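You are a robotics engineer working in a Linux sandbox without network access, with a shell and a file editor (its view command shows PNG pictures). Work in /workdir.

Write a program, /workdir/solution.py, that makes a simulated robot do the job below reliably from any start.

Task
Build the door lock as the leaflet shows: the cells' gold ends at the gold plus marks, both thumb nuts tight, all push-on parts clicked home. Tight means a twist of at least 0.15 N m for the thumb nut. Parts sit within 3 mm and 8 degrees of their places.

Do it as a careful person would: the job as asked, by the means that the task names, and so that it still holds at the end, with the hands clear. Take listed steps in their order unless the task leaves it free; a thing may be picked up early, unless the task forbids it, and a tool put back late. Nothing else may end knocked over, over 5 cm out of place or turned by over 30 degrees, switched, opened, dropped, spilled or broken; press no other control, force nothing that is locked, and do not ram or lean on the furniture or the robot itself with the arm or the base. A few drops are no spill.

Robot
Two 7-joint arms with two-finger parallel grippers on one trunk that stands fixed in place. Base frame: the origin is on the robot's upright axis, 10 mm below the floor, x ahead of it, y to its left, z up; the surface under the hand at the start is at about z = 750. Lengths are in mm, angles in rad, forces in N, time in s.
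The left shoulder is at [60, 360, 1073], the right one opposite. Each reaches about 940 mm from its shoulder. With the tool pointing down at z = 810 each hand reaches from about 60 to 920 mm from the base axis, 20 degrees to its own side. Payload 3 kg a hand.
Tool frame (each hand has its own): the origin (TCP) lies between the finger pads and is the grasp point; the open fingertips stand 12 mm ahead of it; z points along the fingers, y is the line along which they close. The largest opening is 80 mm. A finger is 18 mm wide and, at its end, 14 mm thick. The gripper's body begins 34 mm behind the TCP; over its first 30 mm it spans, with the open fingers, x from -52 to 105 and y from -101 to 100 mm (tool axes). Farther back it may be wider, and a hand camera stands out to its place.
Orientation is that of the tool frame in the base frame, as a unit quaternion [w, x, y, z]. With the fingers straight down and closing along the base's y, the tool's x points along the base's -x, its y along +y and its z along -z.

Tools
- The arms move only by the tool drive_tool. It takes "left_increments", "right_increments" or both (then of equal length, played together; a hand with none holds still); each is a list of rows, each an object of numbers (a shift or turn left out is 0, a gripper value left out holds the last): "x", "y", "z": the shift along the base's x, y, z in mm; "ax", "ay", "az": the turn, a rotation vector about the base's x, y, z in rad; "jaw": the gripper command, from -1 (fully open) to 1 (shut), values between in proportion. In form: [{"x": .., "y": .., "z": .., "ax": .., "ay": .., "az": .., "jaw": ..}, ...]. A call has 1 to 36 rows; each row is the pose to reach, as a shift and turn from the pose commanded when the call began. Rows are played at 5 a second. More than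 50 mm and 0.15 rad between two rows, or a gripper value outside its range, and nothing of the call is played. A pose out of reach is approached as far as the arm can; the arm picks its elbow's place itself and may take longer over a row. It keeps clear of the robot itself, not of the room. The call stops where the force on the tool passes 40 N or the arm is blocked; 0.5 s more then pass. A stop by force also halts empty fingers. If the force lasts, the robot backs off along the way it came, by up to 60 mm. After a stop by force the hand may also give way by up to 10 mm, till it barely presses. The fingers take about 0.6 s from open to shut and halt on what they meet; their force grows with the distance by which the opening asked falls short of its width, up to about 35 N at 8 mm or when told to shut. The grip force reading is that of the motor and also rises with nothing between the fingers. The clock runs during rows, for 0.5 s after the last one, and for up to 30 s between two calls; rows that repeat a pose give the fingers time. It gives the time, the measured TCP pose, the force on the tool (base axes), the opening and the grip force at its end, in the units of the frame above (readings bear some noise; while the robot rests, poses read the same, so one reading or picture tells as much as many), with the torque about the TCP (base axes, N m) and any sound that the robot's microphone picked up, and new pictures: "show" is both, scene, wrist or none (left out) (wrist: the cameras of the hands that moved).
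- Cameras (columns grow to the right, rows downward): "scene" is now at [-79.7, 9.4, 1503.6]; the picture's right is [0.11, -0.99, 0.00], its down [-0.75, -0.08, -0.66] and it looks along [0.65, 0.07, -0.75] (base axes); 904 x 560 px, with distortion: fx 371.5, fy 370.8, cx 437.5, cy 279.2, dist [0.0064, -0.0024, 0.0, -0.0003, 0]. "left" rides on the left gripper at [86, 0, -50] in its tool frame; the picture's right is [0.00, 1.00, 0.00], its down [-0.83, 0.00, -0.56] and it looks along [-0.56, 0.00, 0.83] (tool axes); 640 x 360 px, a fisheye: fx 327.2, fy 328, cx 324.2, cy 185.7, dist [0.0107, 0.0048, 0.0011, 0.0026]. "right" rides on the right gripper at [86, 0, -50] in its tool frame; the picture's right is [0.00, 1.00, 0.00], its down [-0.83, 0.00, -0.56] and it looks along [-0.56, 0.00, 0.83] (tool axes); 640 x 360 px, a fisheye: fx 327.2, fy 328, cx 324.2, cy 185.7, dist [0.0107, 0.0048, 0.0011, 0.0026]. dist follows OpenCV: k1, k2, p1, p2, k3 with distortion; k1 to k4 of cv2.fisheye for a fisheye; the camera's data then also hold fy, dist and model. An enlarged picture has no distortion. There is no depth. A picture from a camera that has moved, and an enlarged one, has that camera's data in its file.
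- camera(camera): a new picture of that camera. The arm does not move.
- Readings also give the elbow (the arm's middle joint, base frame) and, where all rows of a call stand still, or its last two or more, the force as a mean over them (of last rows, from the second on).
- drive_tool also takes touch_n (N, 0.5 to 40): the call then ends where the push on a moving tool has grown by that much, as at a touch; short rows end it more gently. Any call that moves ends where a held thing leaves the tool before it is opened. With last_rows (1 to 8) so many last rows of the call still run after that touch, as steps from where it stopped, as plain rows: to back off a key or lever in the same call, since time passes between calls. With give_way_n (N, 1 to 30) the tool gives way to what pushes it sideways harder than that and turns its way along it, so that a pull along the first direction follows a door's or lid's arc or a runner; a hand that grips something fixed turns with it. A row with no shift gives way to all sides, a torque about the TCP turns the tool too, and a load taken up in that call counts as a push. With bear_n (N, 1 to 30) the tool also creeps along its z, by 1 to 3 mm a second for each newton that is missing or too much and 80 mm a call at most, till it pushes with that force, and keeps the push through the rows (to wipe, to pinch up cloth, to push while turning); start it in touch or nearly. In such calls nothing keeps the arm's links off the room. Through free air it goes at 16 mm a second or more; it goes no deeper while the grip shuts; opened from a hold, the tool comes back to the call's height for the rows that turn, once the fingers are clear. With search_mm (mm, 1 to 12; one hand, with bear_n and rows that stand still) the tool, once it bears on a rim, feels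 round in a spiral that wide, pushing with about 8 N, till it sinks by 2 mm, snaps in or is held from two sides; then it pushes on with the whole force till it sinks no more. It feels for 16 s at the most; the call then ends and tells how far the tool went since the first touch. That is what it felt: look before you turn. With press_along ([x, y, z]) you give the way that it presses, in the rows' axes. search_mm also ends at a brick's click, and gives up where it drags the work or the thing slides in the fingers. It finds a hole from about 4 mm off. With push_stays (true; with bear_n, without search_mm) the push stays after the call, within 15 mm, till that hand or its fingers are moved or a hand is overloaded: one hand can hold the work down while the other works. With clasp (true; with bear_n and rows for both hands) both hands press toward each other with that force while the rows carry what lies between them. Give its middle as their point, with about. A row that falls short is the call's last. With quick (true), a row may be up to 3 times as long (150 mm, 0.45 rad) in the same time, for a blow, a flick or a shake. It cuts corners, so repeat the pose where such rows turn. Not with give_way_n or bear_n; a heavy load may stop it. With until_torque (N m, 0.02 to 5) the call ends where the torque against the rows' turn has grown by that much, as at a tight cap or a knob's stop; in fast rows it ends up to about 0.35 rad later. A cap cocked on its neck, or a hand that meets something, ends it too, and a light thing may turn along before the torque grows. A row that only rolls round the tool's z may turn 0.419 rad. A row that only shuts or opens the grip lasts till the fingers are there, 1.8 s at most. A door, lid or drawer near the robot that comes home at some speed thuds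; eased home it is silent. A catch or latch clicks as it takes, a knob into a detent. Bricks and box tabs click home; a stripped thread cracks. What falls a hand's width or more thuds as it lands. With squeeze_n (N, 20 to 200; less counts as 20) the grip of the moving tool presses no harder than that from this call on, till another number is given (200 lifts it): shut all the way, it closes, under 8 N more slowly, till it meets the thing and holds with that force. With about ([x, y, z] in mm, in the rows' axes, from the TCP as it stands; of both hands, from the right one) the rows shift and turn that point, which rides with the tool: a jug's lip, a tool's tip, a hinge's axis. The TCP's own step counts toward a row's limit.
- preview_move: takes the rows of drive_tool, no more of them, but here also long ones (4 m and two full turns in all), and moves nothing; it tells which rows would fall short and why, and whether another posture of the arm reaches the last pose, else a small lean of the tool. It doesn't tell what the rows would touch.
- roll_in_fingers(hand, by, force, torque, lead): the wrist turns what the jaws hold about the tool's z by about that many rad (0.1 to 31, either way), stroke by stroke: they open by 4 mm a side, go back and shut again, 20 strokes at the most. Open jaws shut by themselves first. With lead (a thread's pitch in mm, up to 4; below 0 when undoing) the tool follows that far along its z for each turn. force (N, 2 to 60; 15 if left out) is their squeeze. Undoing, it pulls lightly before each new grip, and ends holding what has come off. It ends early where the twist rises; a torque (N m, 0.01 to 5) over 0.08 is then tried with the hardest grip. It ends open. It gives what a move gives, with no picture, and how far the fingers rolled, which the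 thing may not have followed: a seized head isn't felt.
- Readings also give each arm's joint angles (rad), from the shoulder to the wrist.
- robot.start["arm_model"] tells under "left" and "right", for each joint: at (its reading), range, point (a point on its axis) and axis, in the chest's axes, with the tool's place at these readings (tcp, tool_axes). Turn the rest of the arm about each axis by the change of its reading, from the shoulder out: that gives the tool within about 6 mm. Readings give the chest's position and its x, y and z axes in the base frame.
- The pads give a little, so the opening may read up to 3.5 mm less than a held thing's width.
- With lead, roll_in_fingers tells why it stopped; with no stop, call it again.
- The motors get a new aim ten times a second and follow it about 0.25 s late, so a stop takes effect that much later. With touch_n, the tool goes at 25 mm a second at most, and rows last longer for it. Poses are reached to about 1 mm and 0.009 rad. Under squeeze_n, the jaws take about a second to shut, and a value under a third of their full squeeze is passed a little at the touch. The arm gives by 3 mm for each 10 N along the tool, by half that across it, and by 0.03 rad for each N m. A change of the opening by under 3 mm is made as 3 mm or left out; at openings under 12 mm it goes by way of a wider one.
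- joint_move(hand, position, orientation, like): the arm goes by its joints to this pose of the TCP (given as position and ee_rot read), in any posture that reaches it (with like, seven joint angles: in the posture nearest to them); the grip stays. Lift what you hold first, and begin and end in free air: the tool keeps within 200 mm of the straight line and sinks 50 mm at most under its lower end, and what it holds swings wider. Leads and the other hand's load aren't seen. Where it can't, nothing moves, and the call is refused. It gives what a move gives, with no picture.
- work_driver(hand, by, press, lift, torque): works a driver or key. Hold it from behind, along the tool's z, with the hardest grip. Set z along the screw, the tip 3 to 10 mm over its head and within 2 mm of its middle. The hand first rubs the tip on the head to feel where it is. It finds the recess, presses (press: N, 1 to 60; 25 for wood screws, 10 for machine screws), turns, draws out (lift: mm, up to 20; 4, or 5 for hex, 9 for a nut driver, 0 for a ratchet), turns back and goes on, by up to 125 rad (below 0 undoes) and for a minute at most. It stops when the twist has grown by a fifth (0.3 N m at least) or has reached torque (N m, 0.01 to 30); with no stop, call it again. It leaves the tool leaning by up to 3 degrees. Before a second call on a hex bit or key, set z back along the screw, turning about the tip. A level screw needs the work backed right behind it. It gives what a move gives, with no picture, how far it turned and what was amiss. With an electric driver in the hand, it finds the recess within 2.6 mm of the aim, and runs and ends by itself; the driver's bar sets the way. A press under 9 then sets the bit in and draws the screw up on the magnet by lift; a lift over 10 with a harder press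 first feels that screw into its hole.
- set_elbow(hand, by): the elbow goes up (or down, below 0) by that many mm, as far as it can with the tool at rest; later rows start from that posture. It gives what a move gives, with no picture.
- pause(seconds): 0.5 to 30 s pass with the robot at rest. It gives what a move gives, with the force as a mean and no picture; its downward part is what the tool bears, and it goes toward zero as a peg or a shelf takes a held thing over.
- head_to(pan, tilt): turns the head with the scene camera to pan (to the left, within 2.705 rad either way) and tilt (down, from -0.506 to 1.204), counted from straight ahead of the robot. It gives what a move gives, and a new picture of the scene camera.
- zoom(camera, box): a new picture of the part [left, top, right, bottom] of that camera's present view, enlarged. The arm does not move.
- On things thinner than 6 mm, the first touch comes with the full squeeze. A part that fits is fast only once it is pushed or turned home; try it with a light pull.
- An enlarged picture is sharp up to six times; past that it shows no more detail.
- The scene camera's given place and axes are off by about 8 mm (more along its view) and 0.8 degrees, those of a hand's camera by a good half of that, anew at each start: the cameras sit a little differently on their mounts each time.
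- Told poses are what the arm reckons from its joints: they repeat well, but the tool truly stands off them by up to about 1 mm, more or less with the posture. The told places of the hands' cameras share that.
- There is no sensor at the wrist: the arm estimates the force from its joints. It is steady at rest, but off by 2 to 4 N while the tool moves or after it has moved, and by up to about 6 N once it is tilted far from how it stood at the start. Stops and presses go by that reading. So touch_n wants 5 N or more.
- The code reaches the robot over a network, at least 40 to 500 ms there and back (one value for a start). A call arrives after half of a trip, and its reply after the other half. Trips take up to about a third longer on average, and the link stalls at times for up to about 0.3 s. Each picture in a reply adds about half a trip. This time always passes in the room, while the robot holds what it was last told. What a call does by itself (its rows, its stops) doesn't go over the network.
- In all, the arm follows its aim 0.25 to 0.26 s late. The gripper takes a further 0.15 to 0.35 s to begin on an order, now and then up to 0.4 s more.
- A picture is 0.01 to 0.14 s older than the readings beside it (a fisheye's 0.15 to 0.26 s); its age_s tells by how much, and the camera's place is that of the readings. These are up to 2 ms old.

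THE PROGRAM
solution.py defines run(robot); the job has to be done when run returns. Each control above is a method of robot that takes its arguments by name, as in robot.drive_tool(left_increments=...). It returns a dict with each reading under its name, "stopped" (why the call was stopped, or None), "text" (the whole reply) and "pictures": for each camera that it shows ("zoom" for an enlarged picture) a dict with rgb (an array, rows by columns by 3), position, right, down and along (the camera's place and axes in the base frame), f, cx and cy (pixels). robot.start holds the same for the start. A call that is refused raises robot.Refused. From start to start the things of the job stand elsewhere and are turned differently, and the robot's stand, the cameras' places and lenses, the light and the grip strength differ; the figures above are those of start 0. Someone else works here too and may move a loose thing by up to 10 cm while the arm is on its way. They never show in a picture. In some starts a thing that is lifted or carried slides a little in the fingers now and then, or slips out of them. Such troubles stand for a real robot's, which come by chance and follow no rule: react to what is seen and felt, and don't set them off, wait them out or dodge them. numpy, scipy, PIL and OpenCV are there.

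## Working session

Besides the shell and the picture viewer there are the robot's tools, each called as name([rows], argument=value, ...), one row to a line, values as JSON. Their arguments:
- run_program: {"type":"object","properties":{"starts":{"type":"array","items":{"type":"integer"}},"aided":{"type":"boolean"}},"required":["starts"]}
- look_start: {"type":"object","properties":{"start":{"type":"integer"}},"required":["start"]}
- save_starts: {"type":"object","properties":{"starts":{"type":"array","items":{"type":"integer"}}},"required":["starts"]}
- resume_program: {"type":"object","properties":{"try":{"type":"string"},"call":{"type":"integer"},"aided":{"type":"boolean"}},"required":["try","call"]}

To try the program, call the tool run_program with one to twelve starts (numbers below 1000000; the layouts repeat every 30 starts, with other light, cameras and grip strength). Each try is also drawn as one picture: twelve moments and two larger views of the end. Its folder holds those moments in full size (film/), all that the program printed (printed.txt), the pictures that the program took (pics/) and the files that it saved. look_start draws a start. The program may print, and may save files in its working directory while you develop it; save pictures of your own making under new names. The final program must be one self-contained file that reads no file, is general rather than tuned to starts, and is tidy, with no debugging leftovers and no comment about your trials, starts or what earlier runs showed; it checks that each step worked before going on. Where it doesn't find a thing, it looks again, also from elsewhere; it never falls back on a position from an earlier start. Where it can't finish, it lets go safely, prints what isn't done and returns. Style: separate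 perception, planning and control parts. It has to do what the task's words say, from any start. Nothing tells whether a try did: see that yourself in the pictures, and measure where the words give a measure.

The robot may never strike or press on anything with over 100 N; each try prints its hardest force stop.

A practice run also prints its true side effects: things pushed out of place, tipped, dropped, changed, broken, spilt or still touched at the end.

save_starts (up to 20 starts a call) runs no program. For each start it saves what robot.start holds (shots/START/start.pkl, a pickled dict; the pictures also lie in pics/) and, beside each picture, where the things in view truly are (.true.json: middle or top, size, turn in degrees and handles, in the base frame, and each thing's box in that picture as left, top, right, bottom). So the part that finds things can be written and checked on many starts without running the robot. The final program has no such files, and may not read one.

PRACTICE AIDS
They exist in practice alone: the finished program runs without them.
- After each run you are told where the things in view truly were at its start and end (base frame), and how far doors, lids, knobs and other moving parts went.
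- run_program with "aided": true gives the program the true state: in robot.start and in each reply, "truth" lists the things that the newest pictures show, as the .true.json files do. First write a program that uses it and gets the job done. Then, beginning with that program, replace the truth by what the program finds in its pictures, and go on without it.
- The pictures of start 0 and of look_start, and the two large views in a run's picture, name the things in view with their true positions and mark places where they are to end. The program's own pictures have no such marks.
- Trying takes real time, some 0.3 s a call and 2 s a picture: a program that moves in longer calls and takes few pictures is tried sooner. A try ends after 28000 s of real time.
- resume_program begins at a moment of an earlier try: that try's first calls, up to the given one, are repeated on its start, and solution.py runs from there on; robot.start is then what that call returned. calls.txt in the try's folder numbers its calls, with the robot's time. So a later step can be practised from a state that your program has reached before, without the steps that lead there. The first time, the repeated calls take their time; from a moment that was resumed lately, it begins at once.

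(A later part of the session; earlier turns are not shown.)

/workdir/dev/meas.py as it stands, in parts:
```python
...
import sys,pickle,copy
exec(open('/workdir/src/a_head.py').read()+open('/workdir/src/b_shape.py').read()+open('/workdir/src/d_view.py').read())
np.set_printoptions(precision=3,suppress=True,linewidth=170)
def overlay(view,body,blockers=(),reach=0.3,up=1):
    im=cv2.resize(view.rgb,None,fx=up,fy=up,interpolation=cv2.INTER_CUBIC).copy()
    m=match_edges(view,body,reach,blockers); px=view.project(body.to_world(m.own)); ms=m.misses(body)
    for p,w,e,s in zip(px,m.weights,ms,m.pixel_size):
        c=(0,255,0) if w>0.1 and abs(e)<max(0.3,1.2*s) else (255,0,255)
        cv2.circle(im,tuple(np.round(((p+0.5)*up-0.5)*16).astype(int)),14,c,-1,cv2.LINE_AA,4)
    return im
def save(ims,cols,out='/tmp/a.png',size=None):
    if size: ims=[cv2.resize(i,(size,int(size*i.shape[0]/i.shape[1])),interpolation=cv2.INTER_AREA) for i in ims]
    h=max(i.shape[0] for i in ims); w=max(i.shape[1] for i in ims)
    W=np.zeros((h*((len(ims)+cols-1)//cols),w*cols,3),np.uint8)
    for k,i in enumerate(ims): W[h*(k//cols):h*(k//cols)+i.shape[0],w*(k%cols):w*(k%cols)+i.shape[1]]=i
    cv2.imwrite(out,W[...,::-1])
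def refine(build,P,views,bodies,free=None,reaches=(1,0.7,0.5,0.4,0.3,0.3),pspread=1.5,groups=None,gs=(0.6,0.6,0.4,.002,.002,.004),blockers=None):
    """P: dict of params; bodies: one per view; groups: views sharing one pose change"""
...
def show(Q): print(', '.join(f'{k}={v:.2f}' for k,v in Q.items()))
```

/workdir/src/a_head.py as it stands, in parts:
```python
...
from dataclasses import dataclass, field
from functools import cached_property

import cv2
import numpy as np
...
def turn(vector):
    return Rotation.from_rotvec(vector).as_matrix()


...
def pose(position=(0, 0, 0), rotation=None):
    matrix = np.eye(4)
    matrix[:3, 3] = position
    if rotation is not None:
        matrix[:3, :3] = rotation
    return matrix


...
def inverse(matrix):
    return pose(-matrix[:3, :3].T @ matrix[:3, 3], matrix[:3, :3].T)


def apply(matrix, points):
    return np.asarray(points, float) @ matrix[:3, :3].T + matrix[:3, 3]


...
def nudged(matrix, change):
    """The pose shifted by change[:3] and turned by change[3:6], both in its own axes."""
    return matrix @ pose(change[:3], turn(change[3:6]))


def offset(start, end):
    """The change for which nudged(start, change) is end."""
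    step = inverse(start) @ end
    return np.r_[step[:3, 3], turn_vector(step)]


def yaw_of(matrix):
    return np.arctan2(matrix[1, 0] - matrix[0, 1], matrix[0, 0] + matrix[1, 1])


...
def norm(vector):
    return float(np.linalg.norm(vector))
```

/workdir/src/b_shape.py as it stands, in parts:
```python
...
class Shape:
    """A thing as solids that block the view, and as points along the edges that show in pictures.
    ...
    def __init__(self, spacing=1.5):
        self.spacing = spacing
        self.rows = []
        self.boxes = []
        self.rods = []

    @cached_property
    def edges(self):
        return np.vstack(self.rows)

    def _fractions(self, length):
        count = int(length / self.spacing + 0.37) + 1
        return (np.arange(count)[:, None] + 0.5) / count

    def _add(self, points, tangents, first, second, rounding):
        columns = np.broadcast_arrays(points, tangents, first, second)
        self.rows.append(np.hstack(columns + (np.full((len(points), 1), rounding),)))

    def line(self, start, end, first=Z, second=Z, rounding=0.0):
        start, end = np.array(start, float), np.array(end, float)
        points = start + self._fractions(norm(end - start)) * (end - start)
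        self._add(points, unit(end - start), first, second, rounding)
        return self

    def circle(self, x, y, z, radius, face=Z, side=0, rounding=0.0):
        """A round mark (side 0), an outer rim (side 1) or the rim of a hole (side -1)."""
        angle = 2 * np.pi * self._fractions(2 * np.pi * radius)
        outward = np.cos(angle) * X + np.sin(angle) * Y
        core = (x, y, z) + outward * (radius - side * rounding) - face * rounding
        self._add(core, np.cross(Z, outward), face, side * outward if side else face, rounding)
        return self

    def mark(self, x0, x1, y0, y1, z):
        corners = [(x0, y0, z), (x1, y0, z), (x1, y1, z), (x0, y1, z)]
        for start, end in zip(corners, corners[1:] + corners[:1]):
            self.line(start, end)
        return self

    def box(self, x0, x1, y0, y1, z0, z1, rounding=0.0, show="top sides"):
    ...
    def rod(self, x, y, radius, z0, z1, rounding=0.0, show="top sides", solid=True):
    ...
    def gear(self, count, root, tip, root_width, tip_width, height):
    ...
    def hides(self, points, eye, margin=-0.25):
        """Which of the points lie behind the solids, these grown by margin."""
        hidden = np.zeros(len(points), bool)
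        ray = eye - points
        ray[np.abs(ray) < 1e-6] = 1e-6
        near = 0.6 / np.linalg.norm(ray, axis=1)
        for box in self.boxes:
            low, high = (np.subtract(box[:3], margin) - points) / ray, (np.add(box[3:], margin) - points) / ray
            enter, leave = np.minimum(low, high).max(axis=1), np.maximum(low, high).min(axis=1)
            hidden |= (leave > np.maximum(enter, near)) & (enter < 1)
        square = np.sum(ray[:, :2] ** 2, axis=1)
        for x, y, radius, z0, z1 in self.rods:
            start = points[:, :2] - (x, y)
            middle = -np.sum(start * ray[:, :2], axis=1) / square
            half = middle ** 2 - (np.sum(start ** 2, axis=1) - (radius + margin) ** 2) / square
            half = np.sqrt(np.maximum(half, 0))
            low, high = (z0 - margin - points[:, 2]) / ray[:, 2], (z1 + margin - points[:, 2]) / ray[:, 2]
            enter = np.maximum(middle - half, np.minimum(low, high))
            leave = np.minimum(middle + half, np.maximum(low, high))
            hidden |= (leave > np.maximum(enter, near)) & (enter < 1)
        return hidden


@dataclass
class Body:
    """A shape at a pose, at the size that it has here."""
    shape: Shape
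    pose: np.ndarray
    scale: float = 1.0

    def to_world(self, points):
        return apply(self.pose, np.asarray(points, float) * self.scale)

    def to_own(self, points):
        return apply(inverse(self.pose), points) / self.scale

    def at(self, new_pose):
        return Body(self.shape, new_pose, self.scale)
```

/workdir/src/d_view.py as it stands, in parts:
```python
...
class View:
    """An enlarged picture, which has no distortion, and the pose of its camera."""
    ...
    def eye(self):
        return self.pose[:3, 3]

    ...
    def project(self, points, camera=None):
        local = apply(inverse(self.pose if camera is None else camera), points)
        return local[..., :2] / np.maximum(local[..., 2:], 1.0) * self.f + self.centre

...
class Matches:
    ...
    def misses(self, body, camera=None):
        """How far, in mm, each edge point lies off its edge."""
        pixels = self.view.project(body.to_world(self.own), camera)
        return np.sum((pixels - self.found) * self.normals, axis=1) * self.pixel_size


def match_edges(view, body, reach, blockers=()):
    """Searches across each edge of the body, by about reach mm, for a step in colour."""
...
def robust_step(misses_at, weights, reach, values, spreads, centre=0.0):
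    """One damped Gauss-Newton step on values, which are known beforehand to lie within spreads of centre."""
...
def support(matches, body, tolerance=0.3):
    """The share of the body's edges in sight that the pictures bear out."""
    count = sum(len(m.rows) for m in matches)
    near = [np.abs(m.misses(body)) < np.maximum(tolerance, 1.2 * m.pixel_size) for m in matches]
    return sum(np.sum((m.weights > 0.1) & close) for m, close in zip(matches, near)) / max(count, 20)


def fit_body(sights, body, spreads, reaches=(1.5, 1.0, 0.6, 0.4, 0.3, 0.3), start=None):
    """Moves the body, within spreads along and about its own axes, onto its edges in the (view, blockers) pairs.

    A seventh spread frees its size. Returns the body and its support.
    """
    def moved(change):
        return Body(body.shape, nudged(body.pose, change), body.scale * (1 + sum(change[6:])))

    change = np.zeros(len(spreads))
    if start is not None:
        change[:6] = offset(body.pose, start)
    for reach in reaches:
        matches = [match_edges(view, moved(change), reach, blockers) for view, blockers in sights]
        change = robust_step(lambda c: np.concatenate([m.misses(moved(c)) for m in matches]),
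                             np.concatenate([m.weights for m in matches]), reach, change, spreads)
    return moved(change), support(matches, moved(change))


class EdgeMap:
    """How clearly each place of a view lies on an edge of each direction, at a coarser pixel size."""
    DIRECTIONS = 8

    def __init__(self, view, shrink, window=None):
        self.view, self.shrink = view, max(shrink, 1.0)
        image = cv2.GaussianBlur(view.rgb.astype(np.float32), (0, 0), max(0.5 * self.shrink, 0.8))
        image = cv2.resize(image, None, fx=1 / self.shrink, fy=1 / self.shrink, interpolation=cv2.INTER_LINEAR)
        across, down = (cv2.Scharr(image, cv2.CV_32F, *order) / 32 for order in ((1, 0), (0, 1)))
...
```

View /tmp/a.png

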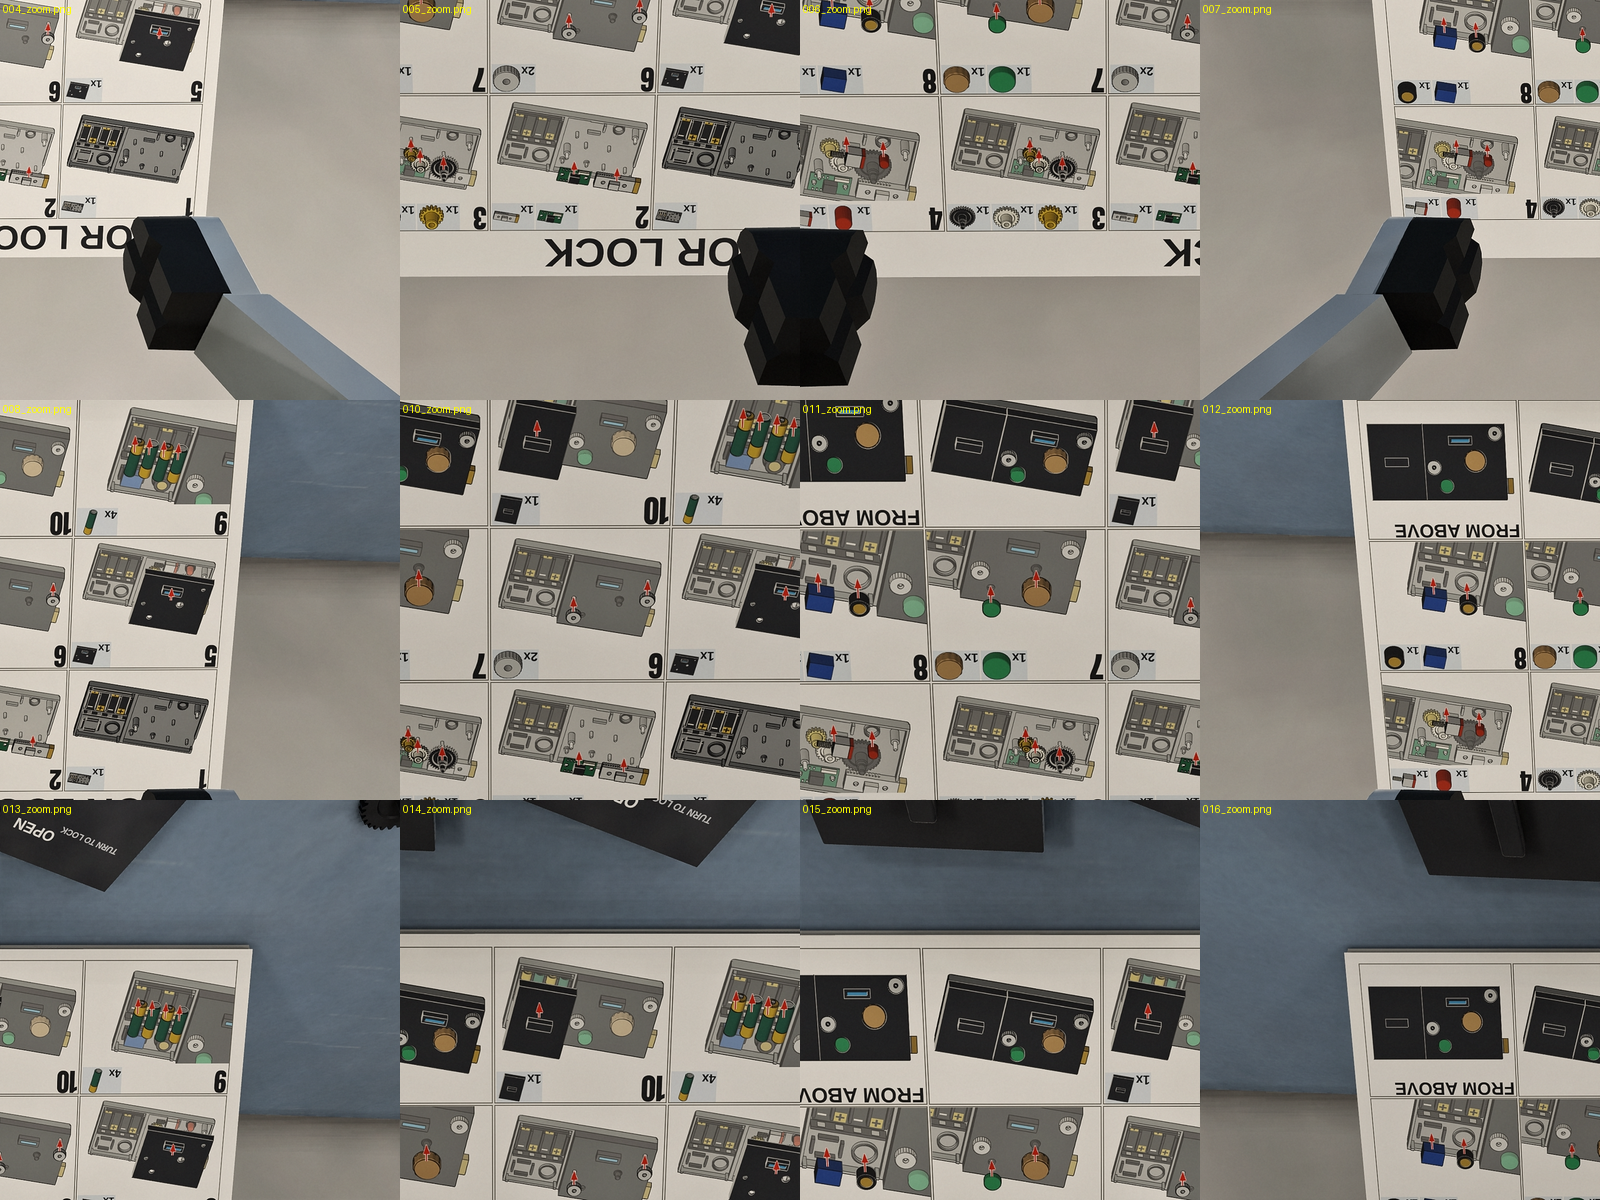

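```bash
cd /workdir && export OMP_NUM_THREADS=1 && cat dev/e4.py && cat > /tmp/f.py <<'E'
exec(open('/workdir/dev/meas.py').read())
L=pickle.load(open('runs/008_start0/log.pkl','rb')); C=pickle.load(open('dev/cal1.pkl','rb')); print(C)
ims=[]
for i,e in enumerate(L):
    if e['tag'].startswith('case'): continue
    h=e['hand']; v=View(e['pic'],C[h]); T=pose(*e['pose']); w=e['read'][h+'_width']; print(i,e['tag'],h,w,v.f)
    im=v.rgb.copy()
    im=(255*(im/255.)**0.6).astype(np.uint8)
    for s in (-1,1):
        for a,b in (((8.8,9.35,-4.9),(8.8,9.35,10.9)),((8.8,14.15,-4.9),(8.8,14.15,10.9)),((8.8,9.35,10.9),(8.8,14.15,10.9)),((8.8,0,-5.4),(8.8,0,12.3)),((-8.8,0,-5.4),(-8.8,0,12.3))):
            P=np.linspace(a,b,8); P[:,1]=s*(P[:,1]+w/2)
            for p in v.project(apply(T,P)): cv2.circle(im,(int(p[0]),int(p[1])),2,(255,0,255),-1)
    ims.append(im)
save(ims[:8],4,size=400)
E
python /tmp/f.py
```

```text
def run(robot):
    x=X(robot)
    C=np.array([573,105,757.]); ex=np.array([np.cos(np.radians(-66)),np.sin(np.radians(-66)),0]); ey=np.array([-ex[1],ex[0],0])
    for h,o,park in (("left","right",[464,-437,1092]),("right","left",[430,470,1045])):
        x.move(o,park,down())
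        for yaw,pitch,d in ((0,-0.596,260),(0,0,230),(1.57,0,230),(-1.57,0,230),(0.4,0.5,240),(2.6 if h=="right" else -2.6,0,230),(-0.8,-0.3,330)):
            x.look_from(h,C,d,yaw,pitch)
            x.zoom_at(h,C,640/(327*230/d),tag="case")
            if h=="left":
              for k in (-62,0,62):
                x.zoom_at(h,C+ex*k,640/(327*120/d),tag="casepart")
        x.look_from(h,C,300,0,0)
        for jaw in (-1,0,0.7,1):
            x.move(h,x.pose(h)[0],jaw=jaw,hold=6)
            print(jaw,x.r[h+"_width"],x.r[h+"_grasp_force"])
            w=x.r[h+"_width"]/2
            p,R=x.pose(h)
            x.zoom(h,[144,0,504,360],tag="fing")
            for sg in (-1,1):
                if jaw<0.5 or sg==1: x.zoom_at(h,p+R@np.array([0,sg*(w+5)*(jaw<0.5),0]),4,tag="finger")
        x.move(h,x.pose(h)[0],jaw=-1,hold=3)
    x.save()
{'left': array([-0.423, -1.096, -0.355, -0.   , -0.   ,  0.003]), 'right': array([ 0.591, -2.456, -9.267,  0.002,  0.002,  0.002])}
28 fing left 80.0 462.1
29 finger left 80.0 899.3
30 finger left 80.0 899.3
31 fing left 40.0 462.1
32 finger left 40.0 1065.9
33 finger left 40.0 1065.9
34 fing left 12.2 462.1
35 finger left 12.2 1154.3
36 fing left 0.0 462.1
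37 finger left 0.0 1154.3
45 fing right 80.0 462.1
46 finger right 80.0 899.3
47 finger right 80.0 899.3
48 fing right 40.0 462.1
49 finger right 40.0 1065.9
50 finger right 40.0 1065.9
51 fing right 12.2 462.1
52 finger right 12.2 1154.3
53 fing right 0.0 462.1
54 finger right 0.0 1154.3
```

View /tmp/a.png

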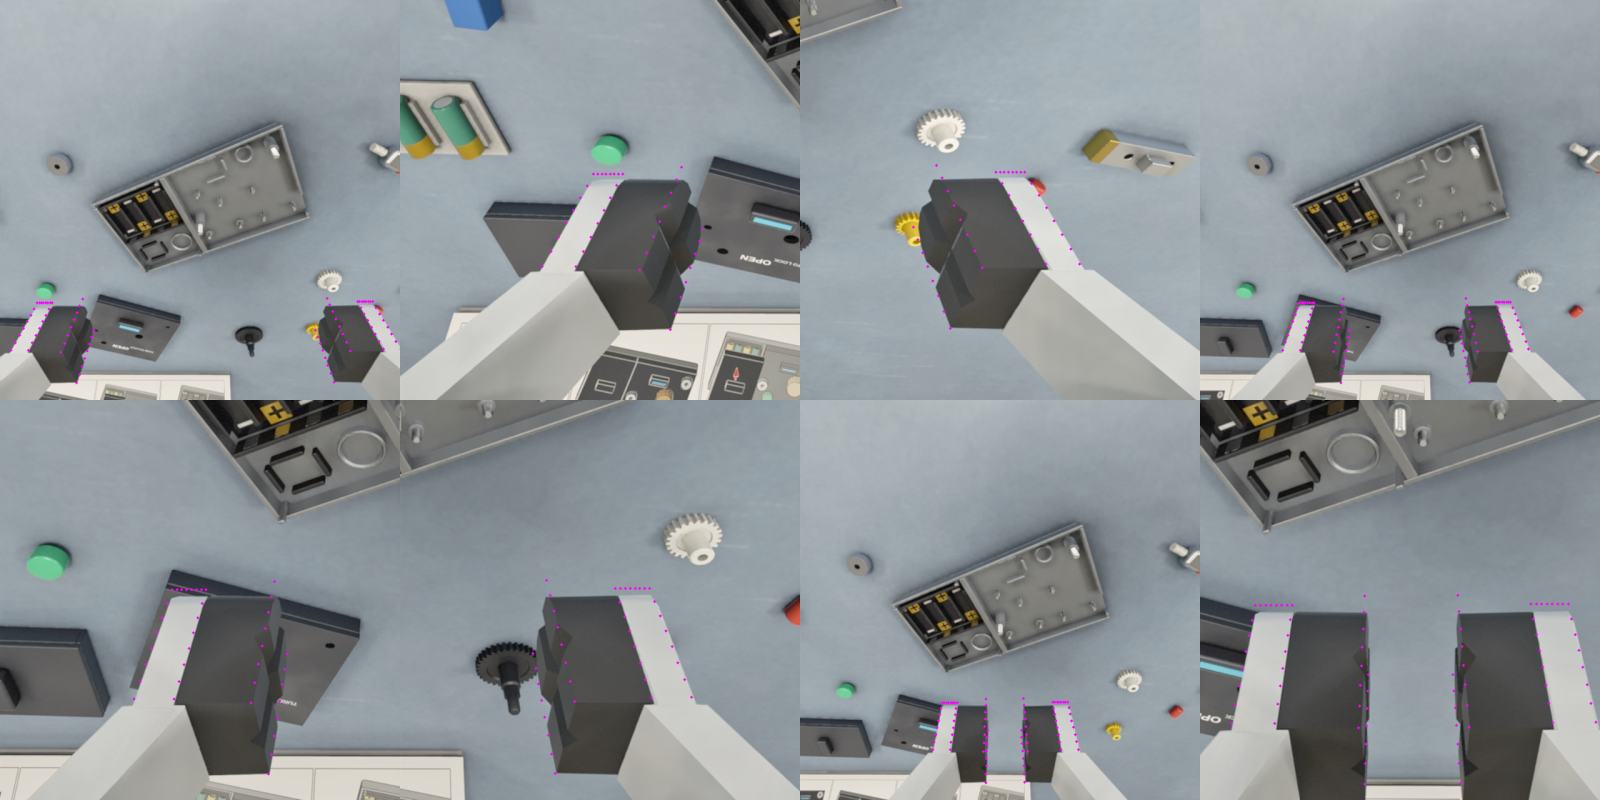

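```bash
cd /workdir && export OMP_NUM_THREADS=1 && cat dev/m_case2.py; cat > dev/m_fing.py <<'E'
exec(open('/workdir/dev/meas.py').read())
L=pickle.load(open('runs/008_start0/log.pkl','rb')); C=pickle.load(open('dev/cal1.pkl','rb'))
def mk(w):
  def build(p):
    s=Shape(0.7)
    for k in (-1,1):
        y=lambda a:k*(w/2+a)
        s.line((p['x'],y(p['a']),-4),(p['x'],y(p['a']),8),X,X).line((p['x'],y(p['b']),-4),(p['x'],y(p['b']),8),X,X)
        s.line((p['x'],y(2),p['c']),(p['x'],y(11),p['c']),X,X).line((-8.8,y(1.5),p['d']),(-8.8,y(6),p['d']),X,X)
    return s
  return build
ims=[]
for i in (28,29,30,31,32,33,35,45,46,47,48,49,50,52):
    e=L[i]; h=e['hand']; v=View(e['pic'],C[h]); T=pose(*e['pose']); w=e['read'][h+'_width']
    P=dict(x=8.8,a=9.35,b=14.15,c=10.0,d=-5.2)
    Q,B,d=refine(mk(w),P,[v],[Body(None,T)],free=list('abcd'),gs=(1e-3,1,1e-3,1e-5,1e-5,1e-5) if e['tag']=='fing' or w<20 else (1e-3,1e-3,1e-3,1e-5,1e-5,1e-5),reaches=(1,.7,.5,.3,.2))
    print(i,h,w,end=' '); print(d[0,1].round(2),end=' '); show(Q); ims.append(overlay(v,B[0]))
save([ims[k] for k in (0,1,2,6,7,8,9,13)],4,size=400)
E
python dev/m_fing.py
```

```text
exec(open('/workdir/dev/m_case.py').read())
L=pickle.load(open('runs/008_start0/log.pkl','rb')); C=pickle.load(open('dev/cal0.pkl','rb'))
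C['left'][2]+=3.5; C['right'][2]+=3.5
E=[e for e in L if e['tag'].startswith('case')]
V=[View(e['pic'],C[e['hand']]) for e in E]
Q,poses,groups=pickle.load(open('dev/case_fit.pkl','rb'))
Q.update(X0=-104,X1=106,Y0=-57.5,Y1=57.5,Z0=1.2,H=15.3,dh=15.3,ro=9,ri=6.8,zo=13,zi=10.7)
BB=[Body(None,p,0.938) for p in poses]
for it in range(2):
    Q,BB,d=refine(build,Q,V,BB,groups=groups,gs=(2,2,2,.006,.006,.006),reaches=(.8,.6,.5,.4,.3,.25))
    show(Q)
pickle.dump((Q,[b.pose for b in BB],groups),open('dev/case_fit2.pkl','wb'))
save([overlay(V[i],BB[i]) for i in (9,11,21,23)],2)
# hand-eye from per-station case poses
from scipy.optimize import least_squares
first=[groups.index(g) for g in range(max(groups)+1)]
T=[inverse(V[i].pose)@BB[i].pose for i in first]
def res(x):
    out=[]
    for i,t in zip(first,T):
        c=x[:6] if E[i]['hand']=='left' else x[6:12]
        t=t.copy(); t[:3,3]*=1+x[16]
        out.append(offset(flat_pose(*x[12:16]),nudged(V[i].told,c)@t)*[1,1,1,200,200,200])
    return np.ravel(out)
s=least_squares(res,np.r_[np.zeros(12),573,105,749,-1.15,0])
print(s.x[:6],s.x[6:12],s.x[12:]); print(res(s.x).reshape(-1,6)/[1,1,1,.2,.2,.2])
pickle.dump(dict(left=s.x[:6],right=s.x[6:12]),open('dev/cal1.pkl','wb'))
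28 left 80.0 0.06 x=8.80, a=9.24, b=14.23, c=9.72, d=-5.32
29 left 80.0 0.0 x=8.80, a=9.23, b=14.07, c=9.88, d=-5.36
30 left 80.0 0.0 x=8.80, a=9.34, b=14.29, c=9.68, d=-5.39
31 left 40.0 0.1 x=8.80, a=9.29, b=14.28, c=9.65, d=-5.31
32 left 40.0 0.0 x=8.80, a=9.22, b=14.03, c=9.91, d=-5.41
33 left 40.0 0.0 x=8.80, a=9.46, b=14.41, c=9.66, d=-5.43
35 left 12.2 0.15 x=8.80, a=9.28, b=14.19, c=9.79, d=-5.20
45 right 80.0 -0.15 x=8.80, a=9.61, b=14.47, c=10.79, d=-4.31
46 right 80.0 -0.0 x=8.80, a=9.64, b=14.59, c=10.82, d=-4.32
47 right 80.0 0.0 x=8.80, a=9.51, b=14.30, c=10.62, d=-4.65
48 right 40.0 -0.12 x=8.80, a=9.57, b=14.46, c=10.83, d=-4.28
49 right 40.0 -0.0 x=8.80, a=9.55, b=14.50, c=10.89, d=-4.30
50 right 40.0 0.0 x=8.80, a=9.53, b=14.31, c=10.77, d=-4.47
52 right 12.2 -0.08 x=8.80, a=9.40, b=14.27, c=10.82, d=-4.42
```

```bash
cd /workdir && python - <<'E'
s=open('src/b_shape.py').read()
s=s.replace('''        self.rods = []

    @cached_property
    def edges(self):
        return np.vstack(self.rows)
''','''        self.rods = []
        self.frame = np.eye(4)      # where the solids' axes lie

    @cached_property
    def edges(self):
        return np.vstack(self.rows)

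    @cached_property
    def corners(self):
        """The corners of the box round all solids."""
        boxes = np.array(self.boxes + [(x - r, y - r, z0, x + r, y + r, z1) for x, y, r, z0, z1 in self.rods])
        return apply(self.frame, list(product(*zip(boxes[:, :3].min(axis=0), boxes[:, 3:].max(axis=0)))))

    def placed(self, frame):
        """A copy of the shape, moved to frame."""
        shape = Shape(self.spacing)
        shape.boxes, shape.rods, shape.frame = self.boxes, self.rods, frame @ self.frame
        directions = [self.edges[:, i:i + 3] @ frame[:3, :3].T for i in (3, 6, 9)]
        shape.rows = [np.hstack([apply(frame, self.edges[:, :3]), *directions, self.edges[:, 12:]])]
        return shape
''')
s=s.replace('''    def mark(self, x0''','''    def band(self, z, radius):
        """A mark round the side of a rod on the axis."""
        angle = 2 * np.pi * self._fractions(2 * np.pi * radius)
        outward = np.cos(angle) * X + np.sin(angle) * Y
        self._add(outward * radius + Z * z, np.cross(Z, outward), outward, outward, 0.0)
        return self

    def mark(self, x0''')
s=s.replace('''        hidden = np.zeros(len(points), bool)
        ray = eye - points
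''','''        points, eye = apply(inverse(self.frame), points), apply(inverse(self.frame), eye)
        hidden = np.zeros(len(points), bool)
        ray = eye - points
''')
s=s.replace('''        return hidden


@dataclass
class Body:''','''        return hidden

    def distance(self, points):
        """How far the nearest of the points is from the solids; below 0 inside."""
        points = apply(inverse(self.frame), points)
        gaps = [np.maximum(box[:3] - points, points - box[3:]) for box in np.array(self.boxes)]
        for x, y, radius, z0, z1 in self.rods:
            along = np.maximum(z0 - points[:, 2], points[:, 2] - z1)
            gaps.append(np.c_[np.hypot(points[:, 0] - x, points[:, 1] - y) - radius, along])
        return min(np.min(np.linalg.norm(np.maximum(gap, 0), axis=1) + np.minimum(gap.max(axis=1), 0)) for gap in gaps)


@dataclass
class Body:''')
s=s.replace('''    def at(self, new_pose):
        return Body(self.shape, new_pose, self.scale)
''','''    def at(self, new_pose):
        return Body(self.shape, new_pose, self.scale)

    @property
    def position(self):
        return self.pose[:3, 3]

    @property
    def corners(self):
        return self.to_world(self.shape.corners)

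    @property
    def middle(self):
        return self.corners.mean(axis=0)

    @property
    def radius(self):
        return norm(self.corners[0] - self.middle)

    def distance(self, points):
        return self.shape.distance(self.to_own(points)) * self.scale
''')
open('src/b_shape.py','w').write(s)
s=open('src/a_head.py').read()
s=s.replace("from functools import cached_property\n","from functools import cached_property\nfrom itertools import product\n")
open('src/a_head.py','w').write(s)
s=open('src/d_view.py').read()
a=s.index('def fit_body'); b=s.index('class EdgeMap')
s=s[:a]+'''def fit_body(sights, body, spreads, reaches=(1.5, 1.0, 0.6, 0.4, 0.3, 0.3), frame=None, start=None):
    """Moves the body onto its edges in the (view, blockers) pairs. Returns the body and its support.

    It may shift and turn by about spreads, along and about the axes of frame. A seventh spread frees its size.
    """
    frame = pose(body.position) if frame is None else frame
    in_frame = inverse(frame) @ body.pose

    def moved(change):
        return Body(body.shape, nudged(frame, change) @ in_frame, body.scale * (1 + sum(change[6:])))

    change = np.zeros(len(spreads))
    if start is not None:
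        change[:6] = offset(frame, start @ inverse(in_frame))
    for reach in reaches:
        matches = [match_edges(view, moved(change), reach, blockers) for view, blockers in sights]
        change = robust_step(lambda c: np.concatenate([m.misses(moved(c)) for m in matches]),
                             np.concatenate([m.weights for m in matches]), reach, change, spreads)
    return moved(change), support(matches, moved(change))


'''+s[b:]
open('src/d_view.py','w').write(s)
E
cat > src/c_parts.py <<'E'
# The lock at its nominal size; all its parts share one scale, which is measured. A part's origin is
# under its middle. In the case, x points to the cells' end and y to the deadbolt's side.

FLOOR, RIM, COVER_TOP = 4.2, 13.5, 28.2
STUDS = ((-90, -43), (6, 8))
CELL_ROWS, CELL_MIDDLE, MARK_OFFSET = (36, 54, 72, 90), -22, 18


def case_shape():
    shape = Shape(2.0).box(-104.9, 104.7, -57.4, 57.1, 0.2, FLOOR, 1.2, "foot")
    walls = [(-104.9, 104.7, 54.7, 57.1), (-104.9, 104.7, -57.4, -55), (102.2, 104.7, -55, 55),
             (-104.9, -102.4, -55, 22.9), (-104.9, -102.4, 48.7, 55), (17.6, 23.5, -55, 55)]
    for wall in walls:
        shape.box(*wall, FLOOR, RIM, 0.4, "top")
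    ribs = [(-37.9, -18, -29.7, -27.8, 10.3), (-37.9, -18, -53.8, -51.8, 10.3), (-43.2, -41, -47.2, -33.9, 10.3),
            (64.1, 67, 24.2, 41.8, 9.6), (93.2, 96.1, 24.2, 41.8, 9.6),
            (70.3, 89.9, 20.1, 23, 9.6), (70.3, 89.9, 43.1, 46, 9.6),
            (25.7, 101.5, 4.1, 7, 15), (25.7, 101.5, -51, -48.8, 15)]
    ribs += [(x - 1.2, x + 1.2, -39.9, -4.1, 10.9) for x in range(27, 100, 18)]
    ribs += [(x - 1.6, x + 1.6, y - 1.6, y + 1.6, 19.4) for x, y in product((26.4, 99.6), (-53.3, 53.3))]
    for *outline, top in ribs:
        shape.box(*outline, FLOOR, top, 0.4)
    for x, y in ((-92, 36), (-58, 36), (-58, -2), (-21.5, -2), (-3.55, -20.5)):
        shape.rod(x, y, 2.5, FLOOR, 16.4, 1.2)
    for x in (-31, 7):
        shape.rod(x, 36, 4.2, FLOOR, 7.6).rod(x, 36, 2.5, 7.6, 14.6, 1.2)
    for x, y in STUDS:
        shape.rod(x, y, 4.9, FLOOR, 24.8).rod(x, y, 2.5, 24.8, 38.1, 1.2)
    for x, y, outer, inner in ((-64.1, -42.2, 8.5, 6.5), (41.9, 32.6, 12.8, 10.7)):
        shape.rod(x, y, outer, FLOOR, 8.6, 0.3, solid=False).circle(x, y, 8.6, inner, Z, -1, 0.3)
    return shape


WHOLE = "top sides foot"


def board_shape():
    shape = Shape(1.0).box(-25, 25, -14, 14, 0, 2, 0.3, "top foot").box(-7.5, 7.5, -7, 7, 2, 12.5, 0.6, WHOLE)
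    shape.box(-22, -4, -13.1, -8.4, 2, 6.15, 0.4, WHOLE)
    for side in (-1, 1):
        shape.circle(19 * side, 0, 2, 3.15, Z, -1, 0.2)
        for x in 4.25 + 5 * np.arange(4):
            shape.mark(x - 1.07, x + 1.07, 10.5 * side - 1.8, 10.5 * side + 1.8, 2)
    return shape


def bolt_shape():
    shape = Shape(1.0).box(-40, 30, -11.5, 11.5, 0, 10.4, 0.4, WHOLE).box(-7.5, 7.5, -5.3, 5.3, 10.4, 19, 0.5)
    shape.line((-32.4, -11.5, 10.4), (-32.4, 11.5, 10.4))
    return shape.circle(-17, 0, 10.4, 3, Z, -1, 0.2).circle(17, 0, 10.4, 3, Z, -1, 0.2)


def gear_shape(count, root, root_width, hub):
    return Shape(0.8).gear(count, root, root + 2.87, root_width, 1.5, 5.9).rod(0, 0, hub, 5.9, 19, 0.8)


def motor_shape():
    shape = Shape(1.0).box(-12.6, -9, -9.9, 9.9, 0.3, 15.3, 1.2, WHOLE).box(-10, 12, -9.5, 9.5, 0, 16.2, 3.2, WHOLE)
    shape.box(12, 28, -2.6, 2.6, 5.2, 10.4, show="")
    for start, end in ((14, 28), (28, 14)):
        shape.line((start, 0, 7.8), (end, 0, 7.8), 0 * Z, 0 * Z, 3.8)
    return shape


def cover_shape(half_length, handle_x, handle_y, handle_top):
    shape = Shape(1.5).box(-half_length, half_length, -57.5, 57.5, 0, 14.65, 0.4, WHOLE)
    return shape.box(handle_x - 18, handle_x + 18, handle_y - 6.5, handle_y + 6.5, 14.65, handle_top, 1.3, WHOLE)


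def gear_cover_shape():
    shape = cover_shape(62.6, 5.85, -31.2, 25).mark(-8.3, 20, -35, -27.4, 25)
    for x, y, radius in ((-47.55, -43, 3.06), (48.5, 8, 3.06), (-15.45, -2, 6.17), (30.6, 36, 4.5)):
        shape.circle(x, y, 14.65, radius)
    return shape


def knurled_shape(radius, bottom, shoulder, top_radius, top):
    shape = Shape(0.8).rod(0, 0, radius, bottom, shoulder, 0, "sides foot").circle(0, 0, top, top_radius)
    return shape.rod(0, 0, top_radius - 1, 0, top, show="")


def lying(radius, middle=0.0):
    """Lays a rod along x, with its top end ahead."""
    return pose((-middle, 0, radius), turn(Y * np.pi / 2))


def cell_shape():
    shape = Shape(1.0).rod(0, 0, 7.08, -24.45, 24.45, 0.8, WHOLE).circle(0, 0, -24.45, 4.8, -Z).band(9.6, 7.08)
    return shape.placed(lying(7.08))


SENSOR_RADIUS, SENSOR_LENGTH = 6.0, 17.45
ROUND, HALF_TURN, FULL_TURN = 0.0, np.pi, 2 * np.pi


@dataclass(frozen=True, eq=False)
class Kind:
    name: str
    shape: Shape
    symmetry: float             # the turn after which it fits its seat again
    width: float = 0.0          # between the fingers, which close along its y
    tips: float = 0.0           # height of the fingertips in that grip
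    hold: tuple = (0, 0)        # where that grip is
    length: float = 0.0         # between fingers that close along its x, where they may
    teeth: int = 0


CASE = Kind("case", case_shape(), FULL_TURN, 9.8, 17, STUDS[1])
BOARD = Kind("circuit board", board_shape(), FULL_TURN, 14, 7.4, length=15)
BOLT = Kind("deadbolt", bolt_shape(), FULL_TURN, 10.6, 12, length=15)
YELLOW_GEAR = Kind("yellow gear", gear_shape(16, 8.7, 2.9, 6.2).circle(0, 0, 19, 2.92, Z, -1), ROUND, 12.4, 12, teeth=16)
WHITE_GEAR = Kind("white gear", gear_shape(22, 12.9, 3.15, 6.7).circle(0, 0, 19, 2.92, Z, -1), ROUND, 13.4, 12, teeth=22)
BLACK_GEAR = Kind("black gear", gear_shape(32, 19.4, 3.45, 6.7).rod(0, 0, 5.5, 19, 26, 0.3).rod(0, 0, 3.9, 26, 36.65, 1.2),
                  ROUND, 13.4, 12, teeth=32)
SENSOR = Kind("sensor", Shape(0.8).rod(0, 0, SENSOR_RADIUS, 0, SENSOR_LENGTH, 1.5, WHOLE), ROUND, 12, 10.7)
LYING_SENSOR = Kind("sensor", SENSOR.shape.placed(lying(SENSOR_RADIUS, SENSOR_LENGTH / 2)), HALF_TURN, 12, 2)
MOTOR = Kind("motor", motor_shape(), FULL_TURN, 19.5, 10.6)
GEAR_COVER = Kind("gear cover", gear_cover_shape(), FULL_TURN, 13, 16.3, (5.85, -31.2), 36)
NUT = Kind("thumb nut", knurled_shape(10.9, 3.4, 10.8, 10.32, 11.6).circle(0, 0, 11.6, 2.95), ROUND, 21.8, 3)
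BUTTON = Kind("button", Shape(0.8).rod(0, 0, 10.47, 3.3, 12.55, 1.2, WHOLE).rod(0, 0, 4, 0, 3.3, show=""), ROUND, 21, 5)
KNOB = Kind("knob", knurled_shape(16.9, 1, 15, 15.7, 16.05), ROUND, 33.8, 5)
RELAY = Kind("relay", Shape(0.8).box(-12.25, 12.25, -9.2, 9.2, 0, 17.4, 1.0, WHOLE), HALF_TURN, 18.4, 11, length=24.5)
BUZZER = Kind("buzzer", Shape(0.8).rod(0, 0, 9.9, 0, 15.9, 1.2, WHOLE).circle(0, 0, 15.9, 6.46), ROUND, 19.8, 11)
CELL = Kind("cell", cell_shape(), FULL_TURN, 0, 8, length=50)
CELL_COVER = Kind("battery cover", cover_shape(41.85, 0, 0, 24), HALF_TURN, 13, 16.3, length=36)

FINGERTIP = 12.0        # how far the fingertips stand ahead of the TCP


def fingers_shape(opening):
    """The fingers in the tool's frame, with those of their edges that the hand's camera sees well."""
    shape = Shape(0.7)
    for side in (-1, 1):
        def at(x, out, z):
            return x, side * (opening / 2 + out), z
        shape.box(-8.5, 8.5, *sorted(side * (opening / 2 + np.array([0, 13.9]))), -5, 9.5, show="")
        shape.box(-10, 10, *sorted(side * (opening / 2 + np.array([8, 27]))), -40, -8, show="")
        for out in (9.3, 14.2):
            shape.line(at(8.8, out, -4), at(8.8, out, 8), X, X)
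        shape.line(at(8.8, 2, 9.85), at(8.8, 11, 9.85), X, X).line(at(-8.8, 1.5, -5.3), at(-8.8, 6, -5.3), X, X)
    return shape


E
cat > dev/lib.py <<'E'
import sys,pickle,copy,glob,json
exec(''.join(open(f).read() for f in sorted(glob.glob('/workdir/src/[a-y]_*.py'))))
np.set_printoptions(precision=3,suppress=True,linewidth=170)
_m=open('/workdir/dev/meas.py').read(); exec(_m[_m.index('def overlay'):])
E
cat > /tmp/f.py <<'E'
exec(open('/workdir/dev/lib.py').read())
L=pickle.load(open('runs/006_start0/log.pkl','rb'))+pickle.load(open('runs/007_start0/log.pkl','rb')); C=pickle.load(open('dev/cal1.pkl','rb'))
R=pickle.load(open('dev/parts_fit.pkl','rb'))
for n,k in dict(bolt=BOLT,board=BOARD,black=BLACK_GEAR,white=WHITE_GEAR,yellow=YELLOW_GEAR,motor=MOTOR,sensor=LYING_SENSOR,button=BUTTON,buzzer=BUZZER,knob=KNOB,nut=NUT,relay=RELAY,cover=GEAR_COVER,batcover=CELL_COVER,cells=CELL).items():
    V=[View(e['pic'],C[e['hand']]) for e in L if e['tag']==n]; out=[]
    for v,p in zip(V,R[n][1]):
        if n in('sensor','cells'): p=p@inverse(lying((6 if n=='sensor' else 7.08)*.937))
        b,s=fit_body([(v,())],Body(k.shape,p,.94),(1,1,1,.002,.002,.02)); out.append(s)
    print(n,b.position,round(yaw_of(b.pose),3),np.round(out,2))
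E
export OMP_NUM_THREADS=1; python /tmp/f.py
```

```text
bolt [707.968 407.361 749.083] 1.321 [0.94 0.96 0.92 0.79]
board [525.08  429.193 749.006] 0.091 [0.9  0.89 0.77 0.74]
black [806.487 175.697 749.223] 0.002 [0.88 0.88 0.82 0.91]
white [685.162 265.947 749.434] 0.082 [0.89 0.91 0.89 0.89]
yellow [789.4   269.238 749.229] 0.346 [0.89 0.93 0.93 0.93]
motor [516.713 282.068 749.451] -2.035 [0.64 0.47 0.86 0.68]
sensor [746.465 346.087 749.421] 2.737 [0.94 0.83 0.9  0.87]
button [701.518 -96.597 749.396] 0.006 [0.97 0.96 0.98 0.89]
buzzer [ 759.221 -363.998  749.461] 0.017 [0.98 0.94 0.97 0.94]
knob [ 540.735 -398.644  748.85 ] -0.008 [0.78 0.97 1.   0.98]
nut [523.759 -31.396 749.339] -0.006 [0.99 0.99 0.99 0.96]
relay [ 581.758 -132.885  749.288] 2.968 [0.92 0.71 0.98 0.91]
cover [787.85   -0.366 748.478] -1.978 [0.85 0.87 0.87 0.87]
batcover [ 808.603 -153.157  748.921] 3.086 [0.92 0.92 0.87 0.91]
cells [ 676.266 -215.17   752.943] -0.03 [0.88 0.85 0.93 0.86]
```

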